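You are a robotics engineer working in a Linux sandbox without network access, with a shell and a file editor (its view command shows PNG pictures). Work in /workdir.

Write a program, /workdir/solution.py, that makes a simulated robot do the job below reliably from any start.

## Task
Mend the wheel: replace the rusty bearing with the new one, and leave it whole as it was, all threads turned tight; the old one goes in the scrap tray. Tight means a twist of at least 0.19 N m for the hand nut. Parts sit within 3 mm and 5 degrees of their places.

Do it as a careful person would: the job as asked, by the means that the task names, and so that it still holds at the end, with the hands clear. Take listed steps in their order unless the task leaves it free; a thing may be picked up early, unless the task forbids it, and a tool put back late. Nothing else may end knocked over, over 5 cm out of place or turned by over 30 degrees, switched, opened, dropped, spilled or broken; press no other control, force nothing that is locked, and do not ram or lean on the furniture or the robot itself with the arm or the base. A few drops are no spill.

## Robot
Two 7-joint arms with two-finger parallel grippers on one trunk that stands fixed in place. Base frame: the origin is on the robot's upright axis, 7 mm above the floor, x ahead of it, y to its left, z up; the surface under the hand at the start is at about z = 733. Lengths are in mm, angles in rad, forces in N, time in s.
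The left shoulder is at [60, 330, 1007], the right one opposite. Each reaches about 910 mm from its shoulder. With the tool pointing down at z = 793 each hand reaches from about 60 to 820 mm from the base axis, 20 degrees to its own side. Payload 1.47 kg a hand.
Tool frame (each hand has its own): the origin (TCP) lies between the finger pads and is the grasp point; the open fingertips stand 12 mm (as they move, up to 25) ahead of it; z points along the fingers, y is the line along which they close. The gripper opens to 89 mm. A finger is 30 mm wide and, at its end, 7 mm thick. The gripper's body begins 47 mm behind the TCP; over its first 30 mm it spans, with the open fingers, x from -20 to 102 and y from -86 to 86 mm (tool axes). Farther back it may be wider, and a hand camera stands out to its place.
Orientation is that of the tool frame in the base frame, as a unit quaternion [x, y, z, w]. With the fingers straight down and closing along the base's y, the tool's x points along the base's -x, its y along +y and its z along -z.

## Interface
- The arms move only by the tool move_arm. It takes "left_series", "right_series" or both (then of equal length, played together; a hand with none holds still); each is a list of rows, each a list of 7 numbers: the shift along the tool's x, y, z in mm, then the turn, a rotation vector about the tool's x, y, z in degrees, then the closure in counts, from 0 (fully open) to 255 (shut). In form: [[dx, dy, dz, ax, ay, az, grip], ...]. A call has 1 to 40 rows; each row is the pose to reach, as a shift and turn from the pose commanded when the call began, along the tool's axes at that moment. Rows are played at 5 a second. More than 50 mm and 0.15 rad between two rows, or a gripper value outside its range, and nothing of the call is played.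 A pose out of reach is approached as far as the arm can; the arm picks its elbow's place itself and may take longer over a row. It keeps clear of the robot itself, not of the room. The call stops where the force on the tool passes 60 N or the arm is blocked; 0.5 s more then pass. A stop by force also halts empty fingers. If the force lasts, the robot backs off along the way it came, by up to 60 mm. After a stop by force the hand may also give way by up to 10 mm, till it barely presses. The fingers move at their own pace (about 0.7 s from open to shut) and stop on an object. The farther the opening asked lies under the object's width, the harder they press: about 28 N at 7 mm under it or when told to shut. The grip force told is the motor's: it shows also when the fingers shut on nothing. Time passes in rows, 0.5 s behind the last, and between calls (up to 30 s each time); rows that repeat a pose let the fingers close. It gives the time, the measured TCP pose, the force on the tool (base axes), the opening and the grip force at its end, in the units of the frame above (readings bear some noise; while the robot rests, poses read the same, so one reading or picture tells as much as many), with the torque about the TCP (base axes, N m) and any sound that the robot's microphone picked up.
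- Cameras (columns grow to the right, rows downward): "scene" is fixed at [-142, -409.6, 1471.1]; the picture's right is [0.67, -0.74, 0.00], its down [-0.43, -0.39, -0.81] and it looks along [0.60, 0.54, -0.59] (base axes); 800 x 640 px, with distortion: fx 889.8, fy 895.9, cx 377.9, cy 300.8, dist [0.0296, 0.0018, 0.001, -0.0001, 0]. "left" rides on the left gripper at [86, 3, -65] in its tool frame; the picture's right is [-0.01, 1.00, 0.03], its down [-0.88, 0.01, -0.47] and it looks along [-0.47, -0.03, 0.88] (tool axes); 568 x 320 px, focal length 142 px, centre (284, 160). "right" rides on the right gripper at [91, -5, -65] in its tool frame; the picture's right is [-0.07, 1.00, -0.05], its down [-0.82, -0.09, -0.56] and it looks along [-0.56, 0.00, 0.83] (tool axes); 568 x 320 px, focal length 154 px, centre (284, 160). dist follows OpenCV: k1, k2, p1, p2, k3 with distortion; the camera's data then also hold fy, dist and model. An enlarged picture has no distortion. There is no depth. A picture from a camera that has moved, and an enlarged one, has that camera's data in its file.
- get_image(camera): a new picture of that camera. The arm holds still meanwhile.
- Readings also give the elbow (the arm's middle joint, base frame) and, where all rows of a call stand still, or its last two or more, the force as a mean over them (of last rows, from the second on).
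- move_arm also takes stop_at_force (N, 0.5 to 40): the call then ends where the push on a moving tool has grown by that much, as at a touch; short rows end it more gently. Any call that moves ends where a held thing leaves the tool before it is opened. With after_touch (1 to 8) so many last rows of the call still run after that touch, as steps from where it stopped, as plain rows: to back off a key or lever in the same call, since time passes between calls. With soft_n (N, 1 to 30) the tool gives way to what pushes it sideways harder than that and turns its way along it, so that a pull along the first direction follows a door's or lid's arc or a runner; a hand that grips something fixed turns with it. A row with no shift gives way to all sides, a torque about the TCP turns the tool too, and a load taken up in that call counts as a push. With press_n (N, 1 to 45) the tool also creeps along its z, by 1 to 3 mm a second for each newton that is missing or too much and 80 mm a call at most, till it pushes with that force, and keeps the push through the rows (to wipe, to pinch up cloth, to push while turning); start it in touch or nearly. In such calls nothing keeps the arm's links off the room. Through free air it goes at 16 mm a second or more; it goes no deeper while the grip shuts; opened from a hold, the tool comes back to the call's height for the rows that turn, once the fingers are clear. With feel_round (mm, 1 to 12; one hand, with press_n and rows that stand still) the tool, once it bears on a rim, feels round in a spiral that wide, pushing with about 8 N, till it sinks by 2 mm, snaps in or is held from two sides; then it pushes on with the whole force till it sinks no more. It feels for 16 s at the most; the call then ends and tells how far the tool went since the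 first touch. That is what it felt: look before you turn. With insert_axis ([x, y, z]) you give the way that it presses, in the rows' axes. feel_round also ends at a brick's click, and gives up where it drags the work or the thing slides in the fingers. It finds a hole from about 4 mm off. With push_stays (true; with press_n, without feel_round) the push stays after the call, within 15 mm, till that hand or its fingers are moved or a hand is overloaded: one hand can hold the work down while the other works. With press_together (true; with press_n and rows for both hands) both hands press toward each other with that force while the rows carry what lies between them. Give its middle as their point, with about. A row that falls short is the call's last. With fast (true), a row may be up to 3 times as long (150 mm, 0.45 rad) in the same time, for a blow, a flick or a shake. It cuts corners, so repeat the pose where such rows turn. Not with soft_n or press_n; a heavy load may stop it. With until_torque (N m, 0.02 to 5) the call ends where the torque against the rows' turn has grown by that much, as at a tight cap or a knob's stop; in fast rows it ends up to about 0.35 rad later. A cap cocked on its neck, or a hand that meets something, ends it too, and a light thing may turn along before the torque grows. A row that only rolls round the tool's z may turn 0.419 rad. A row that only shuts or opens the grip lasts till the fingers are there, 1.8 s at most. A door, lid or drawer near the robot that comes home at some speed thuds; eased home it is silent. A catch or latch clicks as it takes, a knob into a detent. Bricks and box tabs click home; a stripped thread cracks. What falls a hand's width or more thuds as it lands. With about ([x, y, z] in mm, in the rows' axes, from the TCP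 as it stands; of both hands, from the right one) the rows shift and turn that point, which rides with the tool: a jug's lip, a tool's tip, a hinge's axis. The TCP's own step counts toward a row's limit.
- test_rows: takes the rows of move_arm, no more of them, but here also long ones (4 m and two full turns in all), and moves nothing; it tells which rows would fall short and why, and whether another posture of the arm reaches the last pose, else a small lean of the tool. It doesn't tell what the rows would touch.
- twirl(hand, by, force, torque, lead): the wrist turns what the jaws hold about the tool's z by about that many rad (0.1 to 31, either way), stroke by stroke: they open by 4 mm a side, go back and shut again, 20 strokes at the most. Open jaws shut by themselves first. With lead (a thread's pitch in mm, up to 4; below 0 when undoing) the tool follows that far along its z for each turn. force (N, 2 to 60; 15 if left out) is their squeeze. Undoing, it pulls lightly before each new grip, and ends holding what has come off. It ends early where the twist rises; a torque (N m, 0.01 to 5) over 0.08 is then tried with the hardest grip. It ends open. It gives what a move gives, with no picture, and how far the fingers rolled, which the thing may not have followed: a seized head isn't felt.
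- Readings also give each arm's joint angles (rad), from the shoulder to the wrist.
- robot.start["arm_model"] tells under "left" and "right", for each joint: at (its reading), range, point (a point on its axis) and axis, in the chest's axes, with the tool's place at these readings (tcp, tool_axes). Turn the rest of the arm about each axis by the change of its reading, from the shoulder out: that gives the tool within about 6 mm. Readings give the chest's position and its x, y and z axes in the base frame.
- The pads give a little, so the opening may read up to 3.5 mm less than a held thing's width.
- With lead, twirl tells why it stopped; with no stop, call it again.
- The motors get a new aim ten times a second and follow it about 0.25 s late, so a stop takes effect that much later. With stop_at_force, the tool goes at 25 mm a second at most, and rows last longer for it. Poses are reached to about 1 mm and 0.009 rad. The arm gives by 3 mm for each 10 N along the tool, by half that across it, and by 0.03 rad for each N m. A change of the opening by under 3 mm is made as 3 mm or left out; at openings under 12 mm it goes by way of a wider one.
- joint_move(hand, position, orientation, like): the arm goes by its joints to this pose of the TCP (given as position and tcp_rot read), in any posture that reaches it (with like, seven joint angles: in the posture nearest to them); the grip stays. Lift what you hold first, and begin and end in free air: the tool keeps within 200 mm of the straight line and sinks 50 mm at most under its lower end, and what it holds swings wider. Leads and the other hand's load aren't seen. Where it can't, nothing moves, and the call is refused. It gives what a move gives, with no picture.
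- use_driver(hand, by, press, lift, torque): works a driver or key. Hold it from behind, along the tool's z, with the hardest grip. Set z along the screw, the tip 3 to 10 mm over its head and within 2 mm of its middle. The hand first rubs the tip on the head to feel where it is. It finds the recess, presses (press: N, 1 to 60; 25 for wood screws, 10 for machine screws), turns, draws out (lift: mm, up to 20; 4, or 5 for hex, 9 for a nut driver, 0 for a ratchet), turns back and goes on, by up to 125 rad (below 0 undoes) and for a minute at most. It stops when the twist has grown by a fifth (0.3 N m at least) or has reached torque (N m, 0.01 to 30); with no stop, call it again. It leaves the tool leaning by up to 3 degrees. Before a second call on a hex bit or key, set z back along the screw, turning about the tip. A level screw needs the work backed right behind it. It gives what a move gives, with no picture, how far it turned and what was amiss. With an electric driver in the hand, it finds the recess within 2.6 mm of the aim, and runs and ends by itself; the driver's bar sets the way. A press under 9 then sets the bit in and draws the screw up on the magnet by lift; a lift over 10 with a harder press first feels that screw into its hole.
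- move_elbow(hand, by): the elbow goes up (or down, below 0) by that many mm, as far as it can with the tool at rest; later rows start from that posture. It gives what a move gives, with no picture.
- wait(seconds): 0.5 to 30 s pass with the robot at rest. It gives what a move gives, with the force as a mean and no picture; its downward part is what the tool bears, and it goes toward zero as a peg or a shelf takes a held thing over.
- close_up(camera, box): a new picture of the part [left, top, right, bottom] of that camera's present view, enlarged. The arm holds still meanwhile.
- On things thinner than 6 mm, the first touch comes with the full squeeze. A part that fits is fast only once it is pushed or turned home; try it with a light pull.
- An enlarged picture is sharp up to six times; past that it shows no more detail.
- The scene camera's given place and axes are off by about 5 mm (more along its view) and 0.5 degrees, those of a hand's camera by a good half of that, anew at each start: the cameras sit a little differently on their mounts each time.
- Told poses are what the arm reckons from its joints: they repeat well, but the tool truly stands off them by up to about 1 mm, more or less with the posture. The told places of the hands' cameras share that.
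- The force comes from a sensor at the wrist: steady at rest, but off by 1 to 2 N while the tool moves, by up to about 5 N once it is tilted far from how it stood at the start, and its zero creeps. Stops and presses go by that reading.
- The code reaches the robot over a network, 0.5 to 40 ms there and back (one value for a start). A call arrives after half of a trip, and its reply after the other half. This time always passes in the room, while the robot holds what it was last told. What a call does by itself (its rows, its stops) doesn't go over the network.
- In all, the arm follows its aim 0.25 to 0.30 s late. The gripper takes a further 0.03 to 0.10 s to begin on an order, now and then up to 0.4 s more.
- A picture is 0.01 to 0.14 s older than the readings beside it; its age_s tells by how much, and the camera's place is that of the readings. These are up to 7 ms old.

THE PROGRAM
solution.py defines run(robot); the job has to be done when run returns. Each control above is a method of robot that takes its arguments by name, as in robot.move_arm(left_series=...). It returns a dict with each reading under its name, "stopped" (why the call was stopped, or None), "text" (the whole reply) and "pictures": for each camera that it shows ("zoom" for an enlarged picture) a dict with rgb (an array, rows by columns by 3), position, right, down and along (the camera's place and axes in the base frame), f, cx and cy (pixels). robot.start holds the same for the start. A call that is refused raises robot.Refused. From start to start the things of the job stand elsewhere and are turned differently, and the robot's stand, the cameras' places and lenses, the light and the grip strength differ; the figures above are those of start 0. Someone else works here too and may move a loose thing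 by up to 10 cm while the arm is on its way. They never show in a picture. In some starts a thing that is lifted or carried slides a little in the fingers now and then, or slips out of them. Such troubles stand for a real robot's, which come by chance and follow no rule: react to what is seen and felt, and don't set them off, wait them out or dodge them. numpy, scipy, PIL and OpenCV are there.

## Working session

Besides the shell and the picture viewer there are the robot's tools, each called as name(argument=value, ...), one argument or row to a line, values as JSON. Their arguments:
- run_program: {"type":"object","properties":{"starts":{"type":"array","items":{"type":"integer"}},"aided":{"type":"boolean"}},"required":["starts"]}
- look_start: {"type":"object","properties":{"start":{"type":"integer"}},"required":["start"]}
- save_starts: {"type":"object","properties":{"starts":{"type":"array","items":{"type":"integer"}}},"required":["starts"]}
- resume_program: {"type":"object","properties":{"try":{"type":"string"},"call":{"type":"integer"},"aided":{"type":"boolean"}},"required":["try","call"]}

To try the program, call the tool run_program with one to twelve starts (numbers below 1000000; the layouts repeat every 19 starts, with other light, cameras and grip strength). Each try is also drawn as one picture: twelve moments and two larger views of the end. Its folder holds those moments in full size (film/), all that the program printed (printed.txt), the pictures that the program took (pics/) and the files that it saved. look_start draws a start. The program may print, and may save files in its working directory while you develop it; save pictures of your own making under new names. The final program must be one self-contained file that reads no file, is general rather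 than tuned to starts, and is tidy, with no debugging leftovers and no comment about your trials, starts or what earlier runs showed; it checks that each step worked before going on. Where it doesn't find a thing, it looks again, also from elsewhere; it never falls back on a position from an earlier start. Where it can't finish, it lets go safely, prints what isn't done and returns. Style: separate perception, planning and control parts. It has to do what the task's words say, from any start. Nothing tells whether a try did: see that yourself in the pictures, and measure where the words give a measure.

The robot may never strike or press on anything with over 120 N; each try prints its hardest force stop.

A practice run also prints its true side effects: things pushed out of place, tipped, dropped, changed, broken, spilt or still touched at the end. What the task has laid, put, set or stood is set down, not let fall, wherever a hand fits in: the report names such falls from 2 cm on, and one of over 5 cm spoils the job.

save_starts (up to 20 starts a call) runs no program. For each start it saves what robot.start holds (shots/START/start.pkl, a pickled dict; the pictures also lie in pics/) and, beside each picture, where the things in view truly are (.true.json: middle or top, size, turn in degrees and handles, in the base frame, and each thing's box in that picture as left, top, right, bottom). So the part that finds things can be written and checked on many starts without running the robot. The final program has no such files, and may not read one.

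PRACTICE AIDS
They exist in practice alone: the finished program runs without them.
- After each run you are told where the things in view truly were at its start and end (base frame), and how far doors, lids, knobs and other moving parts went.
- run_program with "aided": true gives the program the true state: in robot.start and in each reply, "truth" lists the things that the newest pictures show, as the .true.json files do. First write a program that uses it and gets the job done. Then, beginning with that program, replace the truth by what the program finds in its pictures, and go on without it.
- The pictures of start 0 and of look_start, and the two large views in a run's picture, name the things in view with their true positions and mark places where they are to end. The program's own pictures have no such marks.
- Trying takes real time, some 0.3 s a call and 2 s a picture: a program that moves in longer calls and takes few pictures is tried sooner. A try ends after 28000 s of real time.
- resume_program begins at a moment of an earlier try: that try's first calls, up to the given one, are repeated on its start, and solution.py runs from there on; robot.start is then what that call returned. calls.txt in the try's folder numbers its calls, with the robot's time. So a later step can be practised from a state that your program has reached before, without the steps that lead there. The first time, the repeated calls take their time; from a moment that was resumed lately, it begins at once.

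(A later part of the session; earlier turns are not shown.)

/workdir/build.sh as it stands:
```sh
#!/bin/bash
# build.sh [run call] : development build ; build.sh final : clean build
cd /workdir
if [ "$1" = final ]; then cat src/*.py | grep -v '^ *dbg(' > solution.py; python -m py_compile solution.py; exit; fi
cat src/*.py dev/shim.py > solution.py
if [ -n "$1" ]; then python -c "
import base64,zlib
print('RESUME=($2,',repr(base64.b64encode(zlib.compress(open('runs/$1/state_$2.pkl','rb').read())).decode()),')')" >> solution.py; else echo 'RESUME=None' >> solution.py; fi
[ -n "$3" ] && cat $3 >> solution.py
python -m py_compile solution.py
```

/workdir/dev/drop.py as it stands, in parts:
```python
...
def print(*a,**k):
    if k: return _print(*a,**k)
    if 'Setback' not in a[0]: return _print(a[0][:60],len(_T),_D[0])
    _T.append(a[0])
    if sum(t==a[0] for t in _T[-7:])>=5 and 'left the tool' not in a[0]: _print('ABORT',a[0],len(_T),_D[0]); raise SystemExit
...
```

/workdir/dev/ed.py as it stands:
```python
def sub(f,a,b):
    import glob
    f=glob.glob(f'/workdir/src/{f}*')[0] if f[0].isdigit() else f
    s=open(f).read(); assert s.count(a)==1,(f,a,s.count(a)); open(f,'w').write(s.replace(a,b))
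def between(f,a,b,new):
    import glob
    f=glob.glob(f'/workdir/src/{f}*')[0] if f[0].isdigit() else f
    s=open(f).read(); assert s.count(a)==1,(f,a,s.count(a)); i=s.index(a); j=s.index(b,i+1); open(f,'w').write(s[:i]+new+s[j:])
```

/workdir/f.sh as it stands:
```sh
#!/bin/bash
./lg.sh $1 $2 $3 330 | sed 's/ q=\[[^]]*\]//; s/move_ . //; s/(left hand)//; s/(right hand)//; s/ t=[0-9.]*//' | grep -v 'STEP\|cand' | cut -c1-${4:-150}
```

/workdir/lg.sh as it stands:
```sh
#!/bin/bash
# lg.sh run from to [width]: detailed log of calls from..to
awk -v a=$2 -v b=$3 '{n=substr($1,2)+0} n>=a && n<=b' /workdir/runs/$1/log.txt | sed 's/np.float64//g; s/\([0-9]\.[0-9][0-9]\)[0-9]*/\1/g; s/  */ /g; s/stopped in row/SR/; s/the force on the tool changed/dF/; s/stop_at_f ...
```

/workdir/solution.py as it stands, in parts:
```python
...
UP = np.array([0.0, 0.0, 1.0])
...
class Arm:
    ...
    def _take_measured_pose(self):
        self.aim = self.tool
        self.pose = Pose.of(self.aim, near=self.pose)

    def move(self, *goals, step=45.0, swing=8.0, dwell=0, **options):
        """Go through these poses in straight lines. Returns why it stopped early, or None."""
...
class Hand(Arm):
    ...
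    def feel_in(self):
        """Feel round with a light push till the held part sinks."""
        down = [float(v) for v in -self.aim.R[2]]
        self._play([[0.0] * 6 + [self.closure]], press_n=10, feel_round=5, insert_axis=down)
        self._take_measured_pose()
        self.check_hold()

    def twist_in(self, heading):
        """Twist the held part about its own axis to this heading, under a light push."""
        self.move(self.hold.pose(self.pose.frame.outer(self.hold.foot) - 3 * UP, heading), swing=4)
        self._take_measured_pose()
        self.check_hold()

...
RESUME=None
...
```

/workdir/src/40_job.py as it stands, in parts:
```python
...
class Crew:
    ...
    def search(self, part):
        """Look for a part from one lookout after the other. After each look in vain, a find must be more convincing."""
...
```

```bash
cd /workdir && for d in runs/047*; do echo -n "${d#runs/047_start}: "; grep -h "put on lower" $d/log.txt | awk '{printf "%.0f%s", $NF, ($NF<4?" | ":" ")}'; echo; done; for s in 216 215; do n=$(grep -m1 "TROUBLE" runs/047_start$s/log.txt | cut -d' ' -f1 | tr -d '#'); echo == $s; ./f.sh 047_start$s $((n-7)) $((n+(s==216?16:5))) 110; done
```

```text
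205: 58 50 -1 | 0 | 0 | -0 | -0 | 64 -1 | 0 | 
215: -0 | -0 | -0 | 65 -1 | 65 -0 | 65 -0 | -0 | 
216: -1 | 59 56 -1 | 63 -0 | 0 | 0 | -0 | 
224: 61 60 -0 | 64 -0 | 65 0 | 30 -2 | 65 -0 | 0 | 64 -3 | 
== 216
#203 p=[481.3 34.6 923.1] h=-35.1 tl=0.1 F=[0.3,0.7,-0.3] Mz=-0.02 o=88.8 
#205 seat spacer [ 0. 0. -0.12] lean 0.0 0.89 warmth 1.01
#206 p=[482.3 35.8 860.7] h=-35.1 tl=0.1 F=[0.9,0.4,0.0] Mz=-0.02 o=40.5 
#207 p=[482.2 35.9 843.2] h=-35.1 tl=0.1 F=[1.0,0.9,-0.2] Mz=-0.02 o=40.5 {'saf': 5} 
#208 p=[482.1 35.8 837.9] h=-35.1 tl=0.1 F=[0.4,0.5,-0.1] Mz=-0.02 o=40.5 {'saf': 5} 
#209 p=[482.1 35.8 837.9] h=-35.1 tl=0.1 F=[0.3,0.4,-0.1] Mz=-0.01 o=26.1 
#210 p=[482.8 35.7 906.7] h=-35.1 tl=0.1 F=[0.5,0.6,-0.6] Mz=-0.02 o=0.0 {'saf': 6} ['SR 10 : the held thing l
#210 TROUBLE the spacer has left the fingers 
#211 wait l p=[482.8 35.8 906.7] h=-35.1 tl=0.1 F=[0.4,0.6,-0.6] Mz=-0.02 o=0.0 {'seconds': 1.5} 
#212 p=[482.8 35.8 906.7] h=-35.1 tl=0.1 F=[0.5,0.6,-0.5] Mz=-0.02 o=39.9 
#213 p=[482.2 35.9 936.8] h=-35.1 tl=0.0 F=[0.4,0.7,-0.5] Mz=-0.01 o=39.9 {'saf': 15} 
#214 p=[482.7 35.4 923.7] h=-35.1 tl=0.3 F=[0.4,0.5,-0.2] Mz=-0.02 o=88.8 
#216 seat spacer [0. 0. 0.2] lean 0.0 0.89 warmth 1.0
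#217 p=[482.2 35.1 861. ] h=-20.0 tl=-0.2 F=[0.4,0.3,-0.2] Mz=-0.02 o=40.5 
#218 p=[482. 35.1 842.8] h=-20.0 tl=-0.2 F=[0.6,0.3,-0.3] Mz=-0.02 o=40.5 {'saf': 5} 
#219 p=[482.7 35.8 838. ] h=-20.0 tl=-0.2 F=[0.6,0.5,-0.2] Mz=-0.02 o=40.5 {'saf': 5} 
#220 p=[482.4 35.6 837.7] h=-20.0 tl=-0.1 F=[-0.4,0.3,-0.6] Mz=-0.02 o=25.2 
#221 p=[482.6 36. 921.9] h=-20.0 tl=-0.1 F=[1.0,0.8,-1.1] Mz=-0.02 o=25.2 {'saf': 6} 
#222 p=[431.8 145.8 817. ] h=-16.4 tl=0.1 F=[0.6,0.4,-0.7] Mz=-0.01 o=25.2 
#222 set down spacer [432.68 145.76 738.5 ] -16.33
#223 p=[432.6 145.9 780.6] h=-16.4 tl=0.1 F=[0.5,0.3,-0.9] Mz=-0.02 o=25.2 {'saf': 3} 
#224 p=[432.8 145.6 777.4] h=-16.4 tl=0.1 F=[0.7,0.8,-0.3] Mz=-0.02 o=25.2 {'saf': 3} ['SR 5 : dF']
#225 p=[432.7 145.6 777.4] h=-16.4 tl=0.1 F=[0.7,0.8,-0.5] Mz=-0.02 o=39.6 
#226 p=[432.7 145.7 827.5] h=-16.4 tl=0.2 F=[0.6,0.7,-0.2] Mz=-0.02 o=39.6 
== 215
#209 p=[690.9 72.1 927.1] h=-22.4 tl=-0.1 F=[0.1,0.4,0.2] Mz=0.0 o=89.0 
#211 seat spacer [0. 0. 0.16] lean 0.0 0.91 warmth 0.79
#212 p=[690.3 72. 868.6] h=-22.4 tl=-0.1 F=[-0.1,0.3,0.2] Mz=-0.01 o=41.3 
#213 p=[690.6 72.4 850.3] h=-22.4 tl=-0.1 F=[-0.1,0.4,0.3] Mz=-0.01 o=41.3 {'saf': 5} 
#214 p=[690.3 72.5 845.7] h=-22.4 tl=-0.1 F=[0.1,0.5,0.5] Mz=-0.01 o=41.3 {'saf': 5} 
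#215 p=[690.3 72.5 845.9] h=-22.4 tl=-0.1 F=[0.0,0.5,0.8] Mz=-0.01 o=26.9 
#216 p=[690.5 71.9 867.4] h=-22.4 tl=-0.1 F=[-1.2,0.7,0.2] Mz=-0.11 o=19.2 {'saf': 6} ['SR 4 : dF']
#216 TROUBLE the spacer has left the fingers 
#217 wait l p=[690.5 71.9 867.4] h=-22.4 tl=-0.1 F=[-0.3,-0.4,0.1] Mz=0.35 o=19.2 {'seconds': 1.5} 
#218 p=[690.5 71.9 867.5] h=-22.4 tl=-0.1 F=[0.0,0.3,0.3] Mz=0.0 o=41.3 
#219 p=[690.3 72.1 897.7] h=-22.4 tl=0.0 F=[0.3,0.5,0.2] Mz=0.0 o=41.3 {'saf': 15} 
#220 p=[689.6 72.1 927.4] h=-22.4 tl=0.4 F=[0.1,0.4,0.3] Mz=-0.01 o=88.3 
```

```bash
cd /workdir && n=$(grep -m1 "nothing to bear" runs/047_start216/log.txt | cut -d' ' -f1 | tr -d '#'); ./f.sh 047_start216 $((n-4)) $((n+8)) 125; grep -l "nothing to bear" runs/0[34]*/log.txt | wc -l
```

```text
#323 held new bearing 0.84 0.84 [ 0.02 0.32 -0.06] 0.3
#324 p=[484.3 38.8 910.7] h=-95.2 tl=39.9 F=[-1.8,0.0,-0.8] Mz=0.16 o=40.8 
#325 p=[483. 39. 871.6] h=-94.9 tl=39.9 F=[-1.9,0.3,-1.2] Mz=0.17 o=40.8 {'saf': 5} ['SR 2 : dF']
#325 put on lower bearing 62.77
#326 p=[483.2 38.9 805.8] h=-96.6 tl=40.8 F=[-4.4,3.8,14.3] Mz=0.15 o=40.8 {'press_n': 10,'feel_round': 5,'insert_axis': [-0.
#327 p=[483.3 38.1 801.6] h=-96.5 tl=41.0 F=[-6.0,3.1,16.8] Mz=0.21 o=40.5 {'saf': 5} 
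#327 TROUBLE there is nothing to bear on 
#328 wait l p=[483.3 38.1 801.5] h=-96.5 tl=41.0 F=[-5.7,3.0,16.6] Mz=0.2 o=40.5 {'seconds': 1.5} 
#329 p=[482.9 37.4 775.7] h=-96.6 tl=41.1 F=[-1.3,0.1,0.6] Mz=0.2 o=39.9 {'saf': 4} ['SR 1 : dF']
#330 p=[481.6 38.1 775.5] h=-96.6 tl=40.7 F=[-1.8,0.5,-0.4] Mz=0.17 o=54.9 
#331 p=[481.9 38.3 805.6] h=-96.5 tl=40.7 F=[-1.7,0.2,-0.2] Mz=0.15 o=54.9 {'saf': 15} 
#332 p=[482.7 35.2 923.7] h=-34.9 tl=-0.7 F=[-0.1,0.6,-0.4] Mz=-0.02 o=88.8 
#334 seat lower bearing [0. 0. 1.35] lean 0.0 0.9 warmth 0.26
#335 p=[481.9 39.2 833.9] h=-94.9 tl=39.7 F=[-1.7,0.4,-0.3] Mz=0.16 o=54.9 
2
```

```bash
cd /workdir && python - <<'EOF'
exec(open('/workdir/dev/ed.py').read())
sub('31','''        """Feel round with a light push till the held part sinks."""''','''        """Feel round with a light push till the held part sinks, and ease off again."""''')
sub('31','''insert_axis=down)
        self._take_measured_pose()
''','''insert_axis=down)
        self._take_measured_pose()
        self.move(self.pose)
''')
sub('31','''- 3 * UP, heading), swing=4)
        self._take_measured_pose()
''','''- 3 * UP, heading), swing=4)
''')
EOF
./build.sh final; python dev/names.py solution.py; grep -n -i "trial\|start [0-9]\|earlier\|debug\|TODO" solution.py; ./build.sh
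```

```text
undefined self in top
unused eye in outline
never used: []
unknown attrs: ['Refused']
long lines: 0
```

run_program(
  starts=[220,221,222,223,225,226,227,229,230,234,243,254],
)

```text
start 220: the program ran to its end; ended at 502 s after 392 calls; force stops 0; side effects: none; picture: runs/048_start220/film.png
truly, at the start (base frame, mm): tyred wheel middle [534.0, 43.0, 813.0], turned -88.0 degrees; bearing middle [455.0, -111.0, 744.0], turned 128.0 degrees; thrust washer middle [534.0, 43.0, 850.0], turned -88.0 degrees; hand nut middle [534.0, 43.0, 859.0], turned -88.0 degrees; axle cap middle [534.0, 43.0, 876.0], turned -88.0 degrees; rusty bearing middle [534.0, 43.0, 838.0], turned -88.0 degrees; scrap tray top [559.0, -99.0, 738.0], turned 97.0 degrees; wood block middle [428.0, 192.0, 741.0], turned -55.0 degrees; scrap tray middle [559.0, -99.0, 748.0], turned 97.0 degrees
truly, at the end (base frame, mm): tyred wheel middle [534.0, 42.0, 813.0], turned 99.0 degrees; bearing middle [533.0, 43.0, 839.0], turned 113.0 degrees; thrust washer middle [533.0, 43.0, 850.0], turned 83.0 degrees; hand nut middle [534.0, 43.0, 859.0], turned -67.0 degrees; axle cap middle [534.0, 43.0, 876.0], turned -89.0 degrees; rusty bearing middle [563.0, -98.0, 748.0], turned -138.0 degrees; scrap tray top [559.0, -99.0, 738.0], turned 97.0 degrees; touch-up caddy middle [451.0, 496.0, 760.0], turned -88.0 degrees; wood block middle [428.0, 192.0, 741.0], turned -55.0 degrees
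The wheel is mended.

start 221: the program ran to its end; ended at 456 s after 367 calls; force stops 0; side effects: none; picture: runs/048_start221/film.png
truly, at the start (base frame, mm): tyred wheel middle [536.0, 79.0, 823.0], turned -93.0 degrees; bearing middle [395.0, -51.0, 755.0], turned 73.0 degrees; thrust washer middle [536.0, 79.0, 858.0], turned -93.0 degrees; hand nut middle [536.0, 79.0, 867.0], turned -93.0 degrees; axle cap middle [536.0, 79.0, 884.0], turned -93.0 degrees; rusty bearing middle [536.0, 79.0, 847.0], turned -93.0 degrees; scrap tray top [531.0, -95.0, 750.0], turned -140.0 degrees; scrap tray middle [531.0, -95.0, 761.0], turned -140.0 degrees; wood block middle [480.0, 195.0, 761.0], turned -70.0 degrees
truly, at the end (base frame, mm): 
The wheel is mended.

start 222: the program ran to its end; ended at 533 s after 425 calls; force stops 0; side effects: none; picture: runs/048_start222/film.png
truly, at the start (base frame, mm): 
truly, at the end (base frame, mm): tyred wheel middle [476.0, -59.0, 823.0], turned -94.0 degrees; bearing middle [476.0, -59.0, 846.0], turned -161.0 degrees; thrust washer middle [477.0, -59.0, 858.0], turned -95.0 degrees; hand nut middle [476.0, -59.0, 866.0], turned 93.0 degrees; axle cap middle [476.0, -59.0, 882.0], turned -93.0 degrees; rusty bearing middle [338.0, -90.0, 762.0], turned -71.0 degrees; scrap tray top [338.0, -91.0, 753.0], turned 68.0 degrees; touch-up caddy middle [449.0, 424.0, 774.0], turned -84.0 degrees
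The wheel is mended.

start 223: the program ran to its end; ended at 536 s after 440 calls; force stops 0; side effects: none; picture: runs/048_start223/film.png
truly, at the start (base frame, mm): tyred wheel middle [494.0, -10.0, 818.0], turned -95.0 degrees; bearing middle [316.0, -115.0, 749.0], turned 50.0 degrees; thrust washer middle [494.0, -10.0, 855.0], turned -95.0 degrees; hand nut middle [494.0, -10.0, 864.0], turned -95.0 degrees; axle cap middle [494.0, -10.0, 881.0], turned -95.0 degrees; rusty bearing middle [494.0, -10.0, 843.0], turned -95.0 degrees; scrap tray top [486.0, -137.0, 744.0], turned 78.0 degrees; wood block middle [355.0, 88.0, 756.0], turned 86.0 degrees; scrap tray middle [486.0, -137.0, 756.0], turned 78.0 degrees; leaflet middle [686.0, -79.0, 873.0], turned -91.0 degrees
truly, at the end (base frame, mm): tyred wheel middle [494.0, -10.0, 818.0], turned -95.0 degrees; bearing middle [495.0, -10.0, 843.0], turned 18.0 degrees; thrust washer middle [495.0, -10.0, 855.0], turned -96.0 degrees; hand nut middle [494.0, -10.0, 864.0], turned 80.0 degrees; axle cap middle [494.0, -10.0, 881.0], turned -95.0 degrees; rusty bearing middle [486.0, -137.0, 754.0], turned 162.0 degrees; scrap tray top [486.0, -137.0, 744.0], turned 78.0 degrees; touch-up caddy middle [479.0, 420.0, 764.0], turned -103.0 degrees
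The wheel is mended.

start 225: the program ran to its end; ended at 466 s after 365 calls; force stops 0; side effects: none; picture: runs/048_start225/film.png
truly, at the start (base frame, mm): tyred wheel middle [588.0, 45.0, 815.0], turned -129.0 degrees; bearing middle [490.0, 136.0, 750.0], turned 76.0 degrees; thrust washer middle [588.0, 45.0, 850.0], turned -129.0 degrees; hand nut middle [588.0, 45.0, 858.0], turned -129.0 degrees; axle cap middle [588.0, 45.0, 874.0], turned -129.0 degrees; rusty bearing middle [588.0, 45.0, 839.0], turned -129.0 degrees; scrap tray top [434.0, -57.0, 745.0], turned 104.0 degrees; scrap tray middle [434.0, -57.0, 755.0], turned 104.0 degrees; wood block middle [586.0, 247.0, 748.0], turned -178.0 degrees
truly, at the end (base frame, mm): tyred wheel middle [588.0, 45.0, 815.0], turned 116.0 degrees; bearing middle [588.0, 45.0, 839.0], turned -22.0 degrees; thrust washer middle [588.0, 45.0, 851.0], turned 98.0 degrees; hand nut middle [588.0, 45.0, 858.0], turned -112.0 degrees; axle cap middle [588.0, 45.0, 874.0], turned -129.0 degrees; rusty bearing middle [433.0, -59.0, 754.0], turned -177.0 degrees; scrap tray top [434.0, -57.0, 745.0], turned 104.0 degrees; door middle [325.0, -920.0, 1000.0], turned to 0.0 degrees (shut 0.0, open 100.0)
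truly, parts that move: door turns from 0 (shut) to 100 (open) degrees: 0 at the start, 0 to 0 on the way, 0 at the end; light switch rocker turns from -7 (shut) to 7 (open) degrees: 7 at the start, 7 to 7 on the way, 7 at the end
The wheel is mended.

start 226: the program ran to its end; ended at 438 s after 344 calls; force stops 0; side effects: none; picture: runs/048_start226/film.png
truly, at the start (base frame, mm): tyred wheel middle [583.0, 111.0, 824.0], turned -83.0 degrees; bearing middle [430.0, 40.0, 754.0], turned -101.0 degrees; thrust washer middle [583.0, 111.0, 860.0], turned -83.0 degrees; hand nut middle [583.0, 111.0, 870.0], turned 29.0 degrees; axle cap middle [583.0, 111.0, 886.0], turned -83.0 degrees; rusty bearing middle [583.0, 111.0, 848.0], turned -83.0 degrees; scrap tray top [590.0, -66.0, 748.0], turned -65.0 degrees; wood block middle [441.0, 241.0, 752.0], turned -47.0 degrees; scrap tray middle [590.0, -66.0, 758.0], turned -65.0 degrees; touch-up caddy middle [472.0, 556.0, 771.0], turned -97.0 degrees
truly, at the end (base frame, mm): tyred wheel middle [583.0, 111.0, 824.0], turned -83.0 degrees; thrust washer middle [583.0, 111.0, 860.0], turned -114.0 degrees; hand nut middle [583.0, 111.0, 869.0], turned 76.0 degrees; axle cap middle [583.0, 111.0, 886.0], turned -84.0 degrees; rusty bearing middle [599.0, -70.0, 758.0], turned -127.0 degrees; scrap tray top [590.0, -66.0, 748.0], turned -65.0 degrees; touch-up caddy middle [472.0, 556.0, 771.0], turned -97.0 degrees; wood block middle [441.0, 241.0, 752.0], turned -47.0 degrees
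The wheel is mended.

start 227: the program ran to its end; ended at 473 s after 374 calls; force stops 0; side effects: none; picture: runs/048_start227/film.png
truly, at the start (base frame, mm): tyred wheel middle [618.0, 8.0, 818.0], turned -128.0 degrees; bearing middle [423.0, -59.0, 750.0], turned 102.0 degrees; thrust washer middle [618.0, 8.0, 854.0], turned -128.0 degrees; hand nut middle [618.0, 8.0, 863.0], turned -128.0 degrees; axle cap middle [618.0, 8.0, 879.0], turned -128.0 degrees; rusty bearing middle [618.0, 8.0, 842.0], turned -128.0 degrees; scrap tray top [497.0, -151.0, 744.0], turned -115.0 degrees; scrap tray middle [497.0, -151.0, 755.0], turned -115.0 degrees
truly, at the end (base frame, mm): tyred wheel middle [618.0, 8.0, 818.0], turned -128.0 degrees; bearing middle [618.0, 8.0, 842.0], turned -35.0 degrees; thrust washer middle [619.0, 8.0, 854.0], turned -129.0 degrees; hand nut middle [618.0, 8.0, 863.0], turned -64.0 degrees; axle cap middle [618.0, 8.0, 879.0], turned -128.0 degrees; rusty bearing middle [497.0, -151.0, 754.0], turned -126.0 degrees; scrap tray top [497.0, -151.0, 745.0], turned -115.0 degrees
The wheel is mended.

start 229: the program ran to its end; ended at 496 s after 421 calls; force stops 0; side effects: none; picture: runs/048_start229/film.png
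truly, at the start (base frame, mm): tyred wheel middle [505.0, 116.0, 810.0], turned -96.0 degrees; bearing middle [361.0, -77.0, 742.0], turned 98.0 degrees; thrust washer middle [505.0, 116.0, 846.0], turned -96.0 degrees; hand nut middle [505.0, 116.0, 855.0], turned -96.0 degrees; axle cap middle [505.0, 116.0, 871.0], turned -96.0 degrees; rusty bearing middle [505.0, 116.0, 834.0], turned -96.0 degrees; scrap tray top [464.0, -34.0, 736.0], turned 1.0 degrees; wood block middle [385.0, 271.0, 739.0], turned -148.0 degrees; scrap tray middle [464.0, -34.0, 748.0], turned 1.0 degrees; leaflet middle [747.0, 55.0, 882.0], turned -90.0 degrees
truly, at the end (base frame, mm): tyred wheel middle [505.0, 116.0, 810.0], turned -97.0 degrees; bearing middle [505.0, 116.0, 834.0], turned 5.0 degrees; thrust washer middle [505.0, 117.0, 846.0], turned -96.0 degrees; hand nut middle [505.0, 116.0, 855.0], turned 146.0 degrees; axle cap middle [505.0, 116.0, 871.0], turned -106.0 degrees; rusty bearing middle [471.0, -39.0, 746.0], turned -163.0 degrees; scrap tray top [464.0, -34.0, 736.0], turned 1.0 degrees; wood block middle [385.0, 271.0, 739.0], turned -148.0 degrees; touch-up caddy middle [512.0, 583.0, 756.0], turned -110.0 degrees
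The wheel is mended.

start 230: the program ran to its end; ended at 571 s after 468 calls; force stops 0; side effects: none; picture: runs/048_start230/film.png
truly, at the start (base frame, mm): tyred wheel middle [613.0, 7.0, 816.0], turned -134.0 degrees; bearing middle [438.0, 132.0, 751.0], turned 46.0 degrees; thrust washer middle [613.0, 7.0, 851.0], turned -134.0 degrees; hand nut middle [613.0, 7.0, 860.0], turned 11.0 degrees; axle cap middle [613.0, 7.0, 876.0], turned -134.0 degrees; rusty bearing middle [613.0, 7.0, 840.0], turned -134.0 degrees; scrap tray top [542.0, -107.0, 745.0], turned 19.0 degrees; scrap tray middle [542.0, -107.0, 755.0], turned 19.0 degrees; leaflet middle [769.0, -207.0, 880.0], turned -130.0 degrees
truly, at the end (base frame, mm): tyred wheel middle [613.0, 7.0, 816.0], turned -134.0 degrees; bearing middle [613.0, 7.0, 840.0], turned -26.0 degrees; thrust washer middle [613.0, 6.0, 851.0], turned 161.0 degrees; hand nut middle [613.0, 7.0, 860.0], turned -108.0 degrees; axle cap middle [613.0, 7.0, 876.0], turned 164.0 degrees; rusty bearing middle [541.0, -114.0, 754.0], turned 143.0 degrees; scrap tray top [542.0, -107.0, 745.0], turned 19.0 degrees
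! left  10 (left hand): the held thing left the tool; the comman
! left  9 (left hand): the held thing left the tool; the command
! cap is not where it seemed to be
The wheel is mended.

start 234: the program ran to its end; ended at 621 s after 494 calls; force stops 0; side effects: none; picture: runs/048_start234/film.png
truly, at the start (base frame, mm): bearing middle [512.0, 58.0, 752.0], turned 39.0 degrees; tyred wheel middle [690.0, 72.0, 820.0], turned -89.0 degrees; bearing middle [690.0, 72.0, 844.0], turned -89.0 degrees; thrust washer middle [690.0, 72.0, 856.0], turned -89.0 degrees; hand nut middle [690.0, 72.0, 865.0], turned 47.0 degrees; axle cap middle [690.0, 72.0, 881.0], turned -89.0 degrees; scrap tray top [720.0, -71.0, 746.0], turned -26.0 degrees
truly, at the end (base frame, mm): tyred wheel middle [689.0, 72.0, 820.0], turned -89.0 degrees; bearing middle [690.0, 72.0, 844.0], turned -99.0 degrees; thrust washer middle [689.0, 73.0, 856.0], turned -89.0 degrees; hand nut middle [690.0, 72.0, 864.0], turned 42.0 degrees; axle cap middle [690.0, 72.0, 881.0], turned -88.0 degrees; rusty bearing middle [720.0, -71.0, 756.0], turned -69.0 degrees; scrap tray top [720.0, -71.0, 746.0], turned -25.0 degrees
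The wheel is mended.

start 243: the program ran to its end; ended at 603 s after 472 calls; force stops 0; side effects: none; picture: runs/048_start243/film.png
truly, at the start (base frame, mm): bearing middle [336.0, -132.0, 747.0], turned 32.0 degrees; tyred wheel middle [533.0, -31.0, 813.0], turned -94.0 degrees; bearing middle [533.0, -31.0, 837.0], turned -94.0 degrees; thrust washer middle [533.0, -31.0, 849.0], turned -94.0 degrees; hand nut middle [533.0, -31.0, 857.0], turned -94.0 degrees; axle cap middle [533.0, -31.0, 874.0], turned -94.0 degrees; scrap tray top [519.0, -178.0, 741.0], turned 59.0 degrees; wood block middle [449.0, 114.0, 745.0], turned -78.0 degrees; scrap tray middle [519.0, -178.0, 752.0], turned 59.0 degrees
truly, at the end (base frame, mm): bearing middle [533.0, -31.0, 790.0], turned 31.0 degrees; tyred wheel middle [533.0, -31.0, 813.0], turned -95.0 degrees; bearing middle [533.0, -31.0, 837.0], turned -95.0 degrees; thrust washer middle [534.0, -31.0, 849.0], turned -96.0 degrees; hand nut middle [533.0, -31.0, 857.0], turned -27.0 degrees; axle cap middle [533.0, -31.0, 874.0], turned -94.0 degrees; rusty bearing middle [523.0, -185.0, 751.0], turned -80.0 degrees; scrap tray top [520.0, -178.0, 741.0], turned 59.0 degrees; touch-up caddy middle [553.0, 409.0, 761.0], turned -92.0 degrees
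The wheel is mended.

start 254: the program ran to its end; ended at 652 s after 516 calls; force stops 0; side effects: none; picture: runs/048_start254/film.png
truly, at the start (base frame, mm): bearing middle [362.0, -114.0, 747.0], turned -168.0 degrees; tyred wheel middle [483.0, 36.0, 812.0], turned -92.0 degrees; bearing middle [483.0, 36.0, 835.0], turned -92.0 degrees; thrust washer middle [483.0, 36.0, 846.0], turned -92.0 degrees; hand nut middle [483.0, 36.0, 855.0], turned -92.0 degrees; axle cap middle [483.0, 36.0, 871.0], turned -92.0 degrees; scrap tray top [483.0, -96.0, 742.0], turned 13.0 degrees; wood block middle [385.0, 209.0, 745.0], turned -74.0 degrees; scrap tray middle [483.0, -96.0, 754.0], turned 13.0 degrees
truly, at the end (base frame, mm): tyred wheel middle [483.0, 36.0, 812.0], turned -139.0 degrees; bearing middle [483.0, 36.0, 836.0], turned -135.0 degrees; thrust washer middle [484.0, 36.0, 847.0], turned -136.0 degrees; hand nut middle [483.0, 36.0, 855.0], turned -92.0 degrees; axle cap middle [483.0, 36.0, 872.0], turned -92.0 degrees; rusty bearing middle [481.0, -100.0, 751.0], turned -112.0 degrees; scrap tray top [483.0, -97.0, 742.0], turned 13.0 degrees; touch-up caddy middle [402.0, 495.0, 763.0], turned -94.0 degrees; wood block middle [385.0, 209.0, 745.0], turned -74.0 degrees
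The wheel is mended.
```

```bash
cd /workdir && python - <<'EOF'
import glob,re
for r in ['048_start220','048_start225','048_start254','046_start231','046_start224','048_start227','048_start243','048_start223']:
    L=open(f'/workdir/runs/{r}/log.txt').read().split('\n')
    i=max(k for k,l in enumerate(L) if ' tight ' in l)
    P=[(float(re.search(r' h=(\S+)',l)[1]),float(re.search(r'Mz=(\S+)',l)[1])) for l in L[i-14:i] if 'Mz=' in l]
    seats=[re.search(r'\[ *\S+ +\S+ +([-0-9.]+)',l)[1] for l in L if 'seat nut' in l]
    print(r[-3:],' '.join(f'{h-P[-1][0]:.0f}:{m:.2f}' for h,m in P),'| nut z',seats)
EOF
```

```text
220 7:0.26 6:0.32 6:0.27 5:0.32 5:0.26 4:0.25 4:0.31 3:0.28 2:0.24 2:0.28 1:0.33 1:0.24 0:0.29 0:0.44 | nut z ['-0.7', '-0.52']
225 7:0.17 6:0.16 5:0.19 5:0.18 4:0.24 4:0.21 3:0.20 3:0.23 2:0.23 2:0.21 1:0.17 0:0.25 0:0.28 0:0.52 | nut z ['-0.21', '-0.1']
254 7:0.22 6:0.22 5:0.21 5:0.23 5:0.22 4:0.21 3:0.24 3:0.24 2:0.22 2:0.21 1:0.23 0:0.23 0:0.21 0:0.57 | nut z ['-0.27', '-0.45']
231 84:0.11 6:-0.26 6:-0.04 5:0.24 5:0.22 4:0.25 4:0.25 3:0.27 2:0.31 2:0.31 2:0.32 1:0.31 0:0.33 0:0.35 | nut z ['0.34', '-0.47']
224 195:-0.02 36:0.01 -75:0.02 -75:0.00 82:0.00 195:0.00 195:0.01 195:0.01 36:0.10 2:-0.31 2:-0.01 1:0.30 1:0.31 0:0.34 | nut z ['-0.34', '-0.58']
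227 7:0.23 7:0.20 6:0.23 5:0.23 5:0.24 4:0.22 3:0.24 3:0.23 2:0.24 2:0.24 2:0.23 1:0.23 0:0.30 0:0.54 | nut z ['-0.98', '-0.84']
243 7:0.25 6:0.27 6:0.27 5:0.27 5:0.28 4:0.29 4:0.29 3:0.30 2:0.30 2:0.30 2:0.31 1:0.32 0:0.32 0:0.34 | nut z ['0.', '-0.04']
223 7:0.29 6:0.30 6:0.31 5:0.31 4:0.31 4:0.30 3:0.31 3:0.30 2:0.29 2:0.30 1:0.29 1:0.30 0:0.30 0:0.50 | nut z ['-0.34', '-0.19']
```

```bash
cd /workdir && ./build.sh final; cp solution.py dev/final_049.py; grep -c "dbg\|_print\|RESUME" solution.py; wc -l solution.py; tail -28 solution.py; rm -rf runs/04[0-7]*/pics
```

```text
0
2326 solution.py
    def left_undone(self):
        if self.site is None:
            return ["nothing has been done, as the wheel and the tray were not found"]
        return (["the rusty bearing is not in the scrap tray"] * (not self.scrapped)
                + ["the new bearing is not in the wheel"] * (self.new not in self.site.mounted.values())
                + [f"the {name} is not fast in its place" for name in list(SEATS)[self.fast:]]
                + ["the cap has not snapped home"] * (self.fast == len(SEATS) and self.driven != "cap"))

    def work(self):
        setbacks, upset = 0, False
        for _ in range(self.STEPS):
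            try:
                if upset and self.site:
                    self.recover()
                upset = False
                if setbacks >= self.SETBACKS or not self.step():
                    break
            except Exception as trouble:  # whatever has gone wrong, the hands must end up safe
                print(f"Setback: {trouble}")
                setbacks, upset = setbacks + 1, True
        if self.site:
            self.withdraw()
        undone = self.left_undone()
        print("Not done: " + "; ".join(undone) + "." if undone else "The wheel is mended.")


def run(robot):
    Job(robot).work()
```

run_program(
  starts=[300,301,302,303,304,305,306,307,308,309,310,311],
)

```text
start 300: the program ran to its end; ended at 648 s after 513 calls; force stops 0; side effects: none; picture: runs/049_start300/film.png
truly, at the start (base frame, mm): bearing middle [336.0, -132.0, 747.0], turned 32.0 degrees; tyred wheel middle [533.0, -31.0, 813.0], turned -94.0 degrees; bearing middle [533.0, -31.0, 837.0], turned -94.0 degrees; thrust washer middle [533.0, -31.0, 849.0], turned -94.0 degrees; hand nut middle [533.0, -31.0, 857.0], turned -94.0 degrees; axle cap middle [533.0, -31.0, 874.0], turned -94.0 degrees; scrap tray top [519.0, -178.0, 741.0], turned 59.0 degrees; wood block middle [449.0, 114.0, 745.0], turned -78.0 degrees
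truly, at the end (base frame, mm): bearing middle [533.0, -31.0, 790.0], turned 32.0 degrees; tyred wheel middle [534.0, -31.0, 813.0], turned -95.0 degrees; bearing middle [533.0, -31.0, 837.0], turned -95.0 degrees; thrust washer middle [533.0, -31.0, 849.0], turned -95.0 degrees; hand nut middle [533.0, -31.0, 857.0], turned -16.0 degrees; axle cap middle [533.0, -31.0, 874.0], turned -90.0 degrees; rusty bearing middle [519.0, -174.0, 751.0], turned -119.0 degrees; scrap tray top [519.0, -178.0, 741.0], turned 59.0 degrees; touch-up caddy middle [553.0, 409.0, 761.0], turned -92.0 degrees
The wheel is mended.

start 301: the program ran to its end; ended at 460 s after 338 calls; force stops 0; side effects: none; picture: runs/049_start301/film.png
truly, at the start (base frame, mm): tyred wheel middle [588.0, 45.0, 815.0], turned -129.0 degrees; bearing middle [490.0, 136.0, 750.0], turned 76.0 degrees; thrust washer middle [588.0, 45.0, 850.0], turned -129.0 degrees; hand nut middle [588.0, 45.0, 858.0], turned -129.0 degrees; axle cap middle [588.0, 45.0, 874.0], turned -129.0 degrees; rusty bearing middle [588.0, 45.0, 839.0], turned -129.0 degrees; scrap tray top [434.0, -57.0, 745.0], turned 104.0 degrees; scrap tray middle [434.0, -57.0, 755.0], turned 104.0 degrees; wood block middle [586.0, 247.0, 748.0], turned -178.0 degrees
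truly, at the end (base frame, mm): 
truly, parts that move: door turns from 0 (shut) to 100 (open) degrees: 0 at the start, 0 to 0 on the way, 0 at the end
The wheel is mended.

start 302: the program ran to its end; ended at 548 s after 443 calls; force stops 0; side effects: none; picture: runs/049_start302/film.png
truly, at the start (base frame, mm): tyred wheel middle [583.0, 111.0, 824.0], turned -83.0 degrees; bearing middle [430.0, 40.0, 754.0], turned -101.0 degrees; thrust washer middle [583.0, 111.0, 860.0], turned -83.0 degrees; hand nut middle [583.0, 111.0, 870.0], turned 29.0 degrees; axle cap middle [583.0, 111.0, 886.0], turned -83.0 degrees; rusty bearing middle [583.0, 111.0, 848.0], turned -83.0 degrees; scrap tray top [590.0, -66.0, 748.0], turned -65.0 degrees; scrap tray middle [590.0, -66.0, 758.0], turned -65.0 degrees; wood block middle [441.0, 241.0, 752.0], turned -47.0 degrees
truly, at the end (base frame, mm): tyred wheel middle [583.0, 111.0, 824.0], turned -83.0 degrees; bearing middle [583.0, 111.0, 848.0], turned -117.0 degrees; thrust washer middle [583.0, 111.0, 860.0], turned -83.0 degrees; hand nut middle [583.0, 111.0, 869.0], turned 121.0 degrees; axle cap middle [583.0, 111.0, 886.0], turned -85.0 degrees; rusty bearing middle [595.0, -61.0, 758.0], turned -127.0 degrees; scrap tray top [590.0, -67.0, 748.0], turned -65.0 degrees; touch-up caddy middle [472.0, 556.0, 771.0], turned -97.0 degrees; wood block middle [441.0, 241.0, 752.0], turned -47.0 degrees
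The wheel is mended.

start 303: the program ran to its end; ended at 474 s after 382 calls; force stops 0; side effects: none; picture: runs/049_start303/film.png
truly, at the start (base frame, mm): tyred wheel middle [618.0, 8.0, 818.0], turned -128.0 degrees; bearing middle [423.0, -59.0, 750.0], turned 102.0 degrees; thrust washer middle [618.0, 8.0, 854.0], turned -128.0 degrees; hand nut middle [618.0, 8.0, 863.0], turned -128.0 degrees; axle cap middle [618.0, 8.0, 879.0], turned -128.0 degrees; rusty bearing middle [618.0, 8.0, 842.0], turned -128.0 degrees; scrap tray top [497.0, -151.0, 744.0], turned -115.0 degrees; wood block middle [638.0, 159.0, 749.0], turned -104.0 degrees; scrap tray middle [497.0, -151.0, 755.0], turned -115.0 degrees
truly, at the end (base frame, mm): 
The wheel is mended.

start 304: the program ran to its end; ended at 608 s after 484 calls; force stops 0; side effects: none; picture: runs/049_start304/film.png
truly, at the start (base frame, mm): bearing middle [311.0, -7.0, 743.0], turned 160.0 degrees; tyred wheel middle [492.0, 56.0, 812.0], turned -91.0 degrees; bearing middle [492.0, 56.0, 836.0], turned -91.0 degrees; thrust washer middle [492.0, 56.0, 848.0], turned -91.0 degrees; hand nut middle [492.0, 56.0, 857.0], turned -91.0 degrees; axle cap middle [492.0, 56.0, 874.0], turned -91.0 degrees; scrap tray top [447.0, -78.0, 737.0], turned -22.0 degrees; wood block middle [397.0, 133.0, 741.0], turned -122.0 degrees; scrap tray middle [447.0, -78.0, 749.0], turned -22.0 degrees; leaflet middle [713.0, -3.0, 868.0], turned -100.0 degrees
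truly, at the end (base frame, mm): tyred wheel middle [492.0, 57.0, 812.0], turned -91.0 degrees; bearing middle [493.0, 56.0, 836.0], turned -91.0 degrees; thrust washer middle [492.0, 55.0, 848.0], turned -91.0 degrees; hand nut middle [492.0, 56.0, 857.0], turned 138.0 degrees; axle cap middle [492.0, 56.0, 874.0], turned -93.0 degrees; rusty bearing middle [444.0, -81.0, 747.0], turned -126.0 degrees; scrap tray top [447.0, -78.0, 737.0], turned -22.0 degrees; touch-up caddy middle [431.0, 512.0, 759.0], turned -91.0 degrees
The wheel is mended.

start 305: the program ran to its end; ended at 487 s after 403 calls; force stops 0; side effects: none; picture: runs/049_start305/film.png
truly, at the start (base frame, mm): tyred wheel middle [505.0, 116.0, 810.0], turned -96.0 degrees; bearing middle [361.0, -77.0, 742.0], turned 98.0 degrees; thrust washer middle [505.0, 116.0, 846.0], turned -96.0 degrees; hand nut middle [505.0, 116.0, 855.0], turned -96.0 degrees; axle cap middle [505.0, 116.0, 871.0], turned -96.0 degrees; rusty bearing middle [505.0, 116.0, 834.0], turned -96.0 degrees; scrap tray top [464.0, -34.0, 736.0], turned 1.0 degrees; scrap tray middle [464.0, -34.0, 748.0], turned 1.0 degrees; wood block middle [385.0, 271.0, 739.0], turned -148.0 degrees
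truly, at the end (base frame, mm): tyred wheel middle [505.0, 116.0, 810.0], turned -96.0 degrees; bearing middle [505.0, 116.0, 834.0], turned 14.0 degrees; thrust washer middle [505.0, 116.0, 846.0], turned -100.0 degrees; hand nut middle [505.0, 116.0, 855.0], turned 146.0 degrees; axle cap middle [505.0, 116.0, 871.0], turned -91.0 degrees; rusty bearing middle [470.0, -40.0, 746.0], turned -113.0 degrees; scrap tray top [464.0, -34.0, 736.0], turned 1.0 degrees; wood block middle [385.0, 271.0, 739.0], turned -148.0 degrees; touch-up caddy middle [512.0, 583.0, 756.0], turned -110.0 degrees
Setback: the new bearing is not where it seemed to be
The wheel is mended.

start 306: the program ran to its end; ended at 136 s after 124 calls; force stops 0; side effects: none; picture: runs/049_start306/film.png
truly, at the start (base frame, mm): 
truly, at the end (base frame, mm): tyred wheel middle [613.0, 7.0, 816.0], turned -134.0 degrees; bearing middle [438.0, 132.0, 751.0], turned 46.0 degrees; thrust washer middle [613.0, 7.0, 851.0], turned -134.0 degrees; hand nut middle [613.0, 7.0, 860.0], turned 11.0 degrees; axle cap middle [613.0, 7.0, 877.0], turned -134.0 degrees; scrap tray top [542.0, -107.0, 745.0], turned 19.0 degrees
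truly, parts that move: light switch rocker turns from -7 (shut) to 7 (open) degrees: 7 at the start, 7 to 7 on the way, 7 at the end
Setback: there is no free place on the bench
Setback: there is no free place on the bench
Setback: there is no free place on the bench
Setback: there is no free place on the bench
Setback: there is no free place on the bench
Setback: there is no free place on the bench
Setback: there is no free place on the bench
Setback: there is no free place on the bench
Setback: there is no free place on the bench
Setback: there is no free place on the bench
Setback: there is no free place on the bench
Setback: there is no free place on the bench
Setback: there is no free place on the bench
Setback: there is no free place on the bench
Setback: there is no free place on the bench
Setback: there is no free place on the bench
Setback: there is no free place on the bench
Setback: there is no free place on the bench
Setback: there is no free place on the bench
Setback: there is no free place on the bench
Setback: there is no free place on the bench
Setback: there is no free place on the bench
Setback: there is no free place on the bench
Setback: there is no free place on the bench
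Setback: there is no free place on the bench
Not done: the rusty bearing is not in the scrap tray; the new bearing is not in the wheel; the cap is not fast in its place.

start 307: the program ran to its end; ended at 628 s after 499 calls; force stops 0; side effects: none; picture: runs/049_start307/film.png
truly, at the start (base frame, mm): bearing middle [390.0, -25.0, 742.0], turned 157.0 degrees; tyred wheel middle [613.0, 33.0, 809.0], turned -133.0 degrees; bearing middle [613.0, 33.0, 833.0], turned -133.0 degrees; thrust washer middle [613.0, 33.0, 844.0], turned -133.0 degrees; hand nut middle [613.0, 33.0, 854.0], turned 49.0 degrees; axle cap middle [613.0, 33.0, 870.0], turned -133.0 degrees; scrap tray top [516.0, 100.0, 736.0], turned -51.0 degrees; scrap tray middle [516.0, 100.0, 748.0], turned -51.0 degrees
truly, at the end (base frame, mm): tyred wheel middle [614.0, 32.0, 809.0], turned -133.0 degrees; bearing middle [614.0, 33.0, 833.0], turned -133.0 degrees; thrust washer middle [614.0, 32.0, 844.0], turned -133.0 degrees; hand nut middle [613.0, 33.0, 853.0], turned 118.0 degrees; axle cap middle [613.0, 33.0, 870.0], turned -135.0 degrees; rusty bearing middle [516.0, 98.0, 746.0], turned -152.0 degrees; scrap tray top [516.0, 100.0, 736.0], turned -51.0 degrees; door middle [288.0, -913.0, 991.0], turned to 0.0 degrees (shut 0.0, open 100.0)
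truly, parts that move: door turns from 0 (shut) to 100 (open) degrees: 0 at the start, 0 to 0 on the way, 0 at the end
The wheel is mended.

start 308: the program ran to its end; ended at 562 s after 456 calls; force stops 0; side effects: none; picture: runs/049_start308/film.png
truly, at the start (base frame, mm): bearing middle [658.0, -30.0, 756.0], turned 81.0 degrees; tyred wheel middle [542.0, 52.0, 825.0], turned -92.0 degrees; bearing middle [542.0, 52.0, 849.0], turned -92.0 degrees; thrust washer middle [542.0, 52.0, 861.0], turned -92.0 degrees; hand nut middle [542.0, 52.0, 870.0], turned -92.0 degrees; axle cap middle [542.0, 52.0, 887.0], turned -92.0 degrees; scrap tray top [408.0, 23.0, 750.0], turned 142.0 degrees; wood block middle [445.0, 209.0, 754.0], turned -132.0 degrees; scrap tray middle [408.0, 23.0, 761.0], turned 142.0 degrees
truly, at the end (base frame, mm): tyred wheel middle [541.0, 53.0, 825.0], turned -92.0 degrees; bearing middle [542.0, 53.0, 849.0], turned -90.0 degrees; thrust washer middle [543.0, 52.0, 861.0], turned -91.0 degrees; hand nut middle [542.0, 52.0, 870.0], turned -48.0 degrees; axle cap middle [542.0, 52.0, 887.0], turned -93.0 degrees; rusty bearing middle [408.0, 22.0, 760.0], turned -134.0 degrees; scrap tray top [408.0, 23.0, 750.0], turned 142.0 degrees; touch-up caddy middle [494.0, 545.0, 769.0], turned -120.0 degrees; wood block middle [445.0, 209.0, 754.0], turned -132.0 degrees
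The wheel is mended.

start 309: the program ran to its end; ended at 502 s after 399 calls; force stops 0; side effects: none; picture: runs/049_start309/film.png
truly, at the start (base frame, mm): tyred wheel middle [564.0, 67.0, 819.0], turned -95.0 degrees; bearing middle [413.0, -165.0, 750.0], turned 129.0 degrees; thrust washer middle [564.0, 67.0, 856.0], turned -95.0 degrees; hand nut middle [564.0, 67.0, 865.0], turned -95.0 degrees; axle cap middle [564.0, 67.0, 882.0], turned -95.0 degrees; rusty bearing middle [564.0, 67.0, 844.0], turned -95.0 degrees; scrap tray top [409.0, 1.0, 744.0], turned 48.0 degrees; scrap tray middle [409.0, 1.0, 754.0], turned 48.0 degrees; wood block middle [491.0, 156.0, 748.0], turned -96.0 degrees
truly, at the end (base frame, mm): 
The wheel is mended.

start 310: the program ran to its end; ended at 593 s after 454 calls; force stops 0; side effects: none; picture: runs/049_start310/film.png
truly, at the start (base frame, mm): bearing middle [512.0, 58.0, 752.0], turned 39.0 degrees; tyred wheel middle [690.0, 72.0, 820.0], turned -89.0 degrees; bearing middle [690.0, 72.0, 844.0], turned -89.0 degrees; thrust washer middle [690.0, 72.0, 856.0], turned -89.0 degrees; hand nut middle [690.0, 72.0, 865.0], turned 47.0 degrees; axle cap middle [690.0, 72.0, 881.0], turned -89.0 degrees; scrap tray top [720.0, -71.0, 746.0], turned -26.0 degrees
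truly, at the end (base frame, mm): tyred wheel middle [690.0, 73.0, 820.0], turned -90.0 degrees; bearing middle [690.0, 72.0, 844.0], turned -97.0 degrees; thrust washer middle [690.0, 73.0, 856.0], turned -89.0 degrees; hand nut middle [690.0, 72.0, 864.0], turned 47.0 degrees; axle cap middle [690.0, 72.0, 881.0], turned -88.0 degrees; rusty bearing middle [715.0, -70.0, 756.0], turned -70.0 degrees; scrap tray top [720.0, -71.0, 746.0], turned -26.0 degrees
The wheel is mended.

start 311: the program ran to its end; ended at 586 s after 457 calls; force stops 0; side effects: none; picture: runs/049_start311/film.png
truly, at the start (base frame, mm): bearing middle [362.0, -114.0, 747.0], turned -168.0 degrees; tyred wheel middle [483.0, 36.0, 812.0], turned -92.0 degrees; bearing middle [483.0, 36.0, 835.0], turned -92.0 degrees; thrust washer middle [483.0, 36.0, 846.0], turned -92.0 degrees; hand nut middle [483.0, 36.0, 855.0], turned -92.0 degrees; axle cap middle [483.0, 36.0, 871.0], turned -92.0 degrees; scrap tray top [483.0, -96.0, 742.0], turned 13.0 degrees; wood block middle [385.0, 209.0, 745.0], turned -74.0 degrees; scrap tray middle [483.0, -96.0, 754.0], turned 13.0 degrees; leaflet middle [701.0, 15.0, 882.0], turned -89.0 degrees
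truly, at the end (base frame, mm): tyred wheel middle [483.0, 37.0, 812.0], turned -93.0 degrees; bearing middle [483.0, 36.0, 835.0], turned -92.0 degrees; thrust washer middle [483.0, 35.0, 846.0], turned -91.0 degrees; hand nut middle [483.0, 36.0, 855.0], turned -93.0 degrees; axle cap middle [483.0, 36.0, 871.0], turned -92.0 degrees; rusty bearing middle [479.0, -94.0, 751.0], turned -122.0 degrees; scrap tray top [483.0, -96.0, 742.0], turned 13.0 degrees; touch-up caddy middle [402.0, 495.0, 763.0], turned -94.0 degrees; wood block middle [385.0, 209.0, 745.0], turned -74.0 degrees
The wheel is mended.
```

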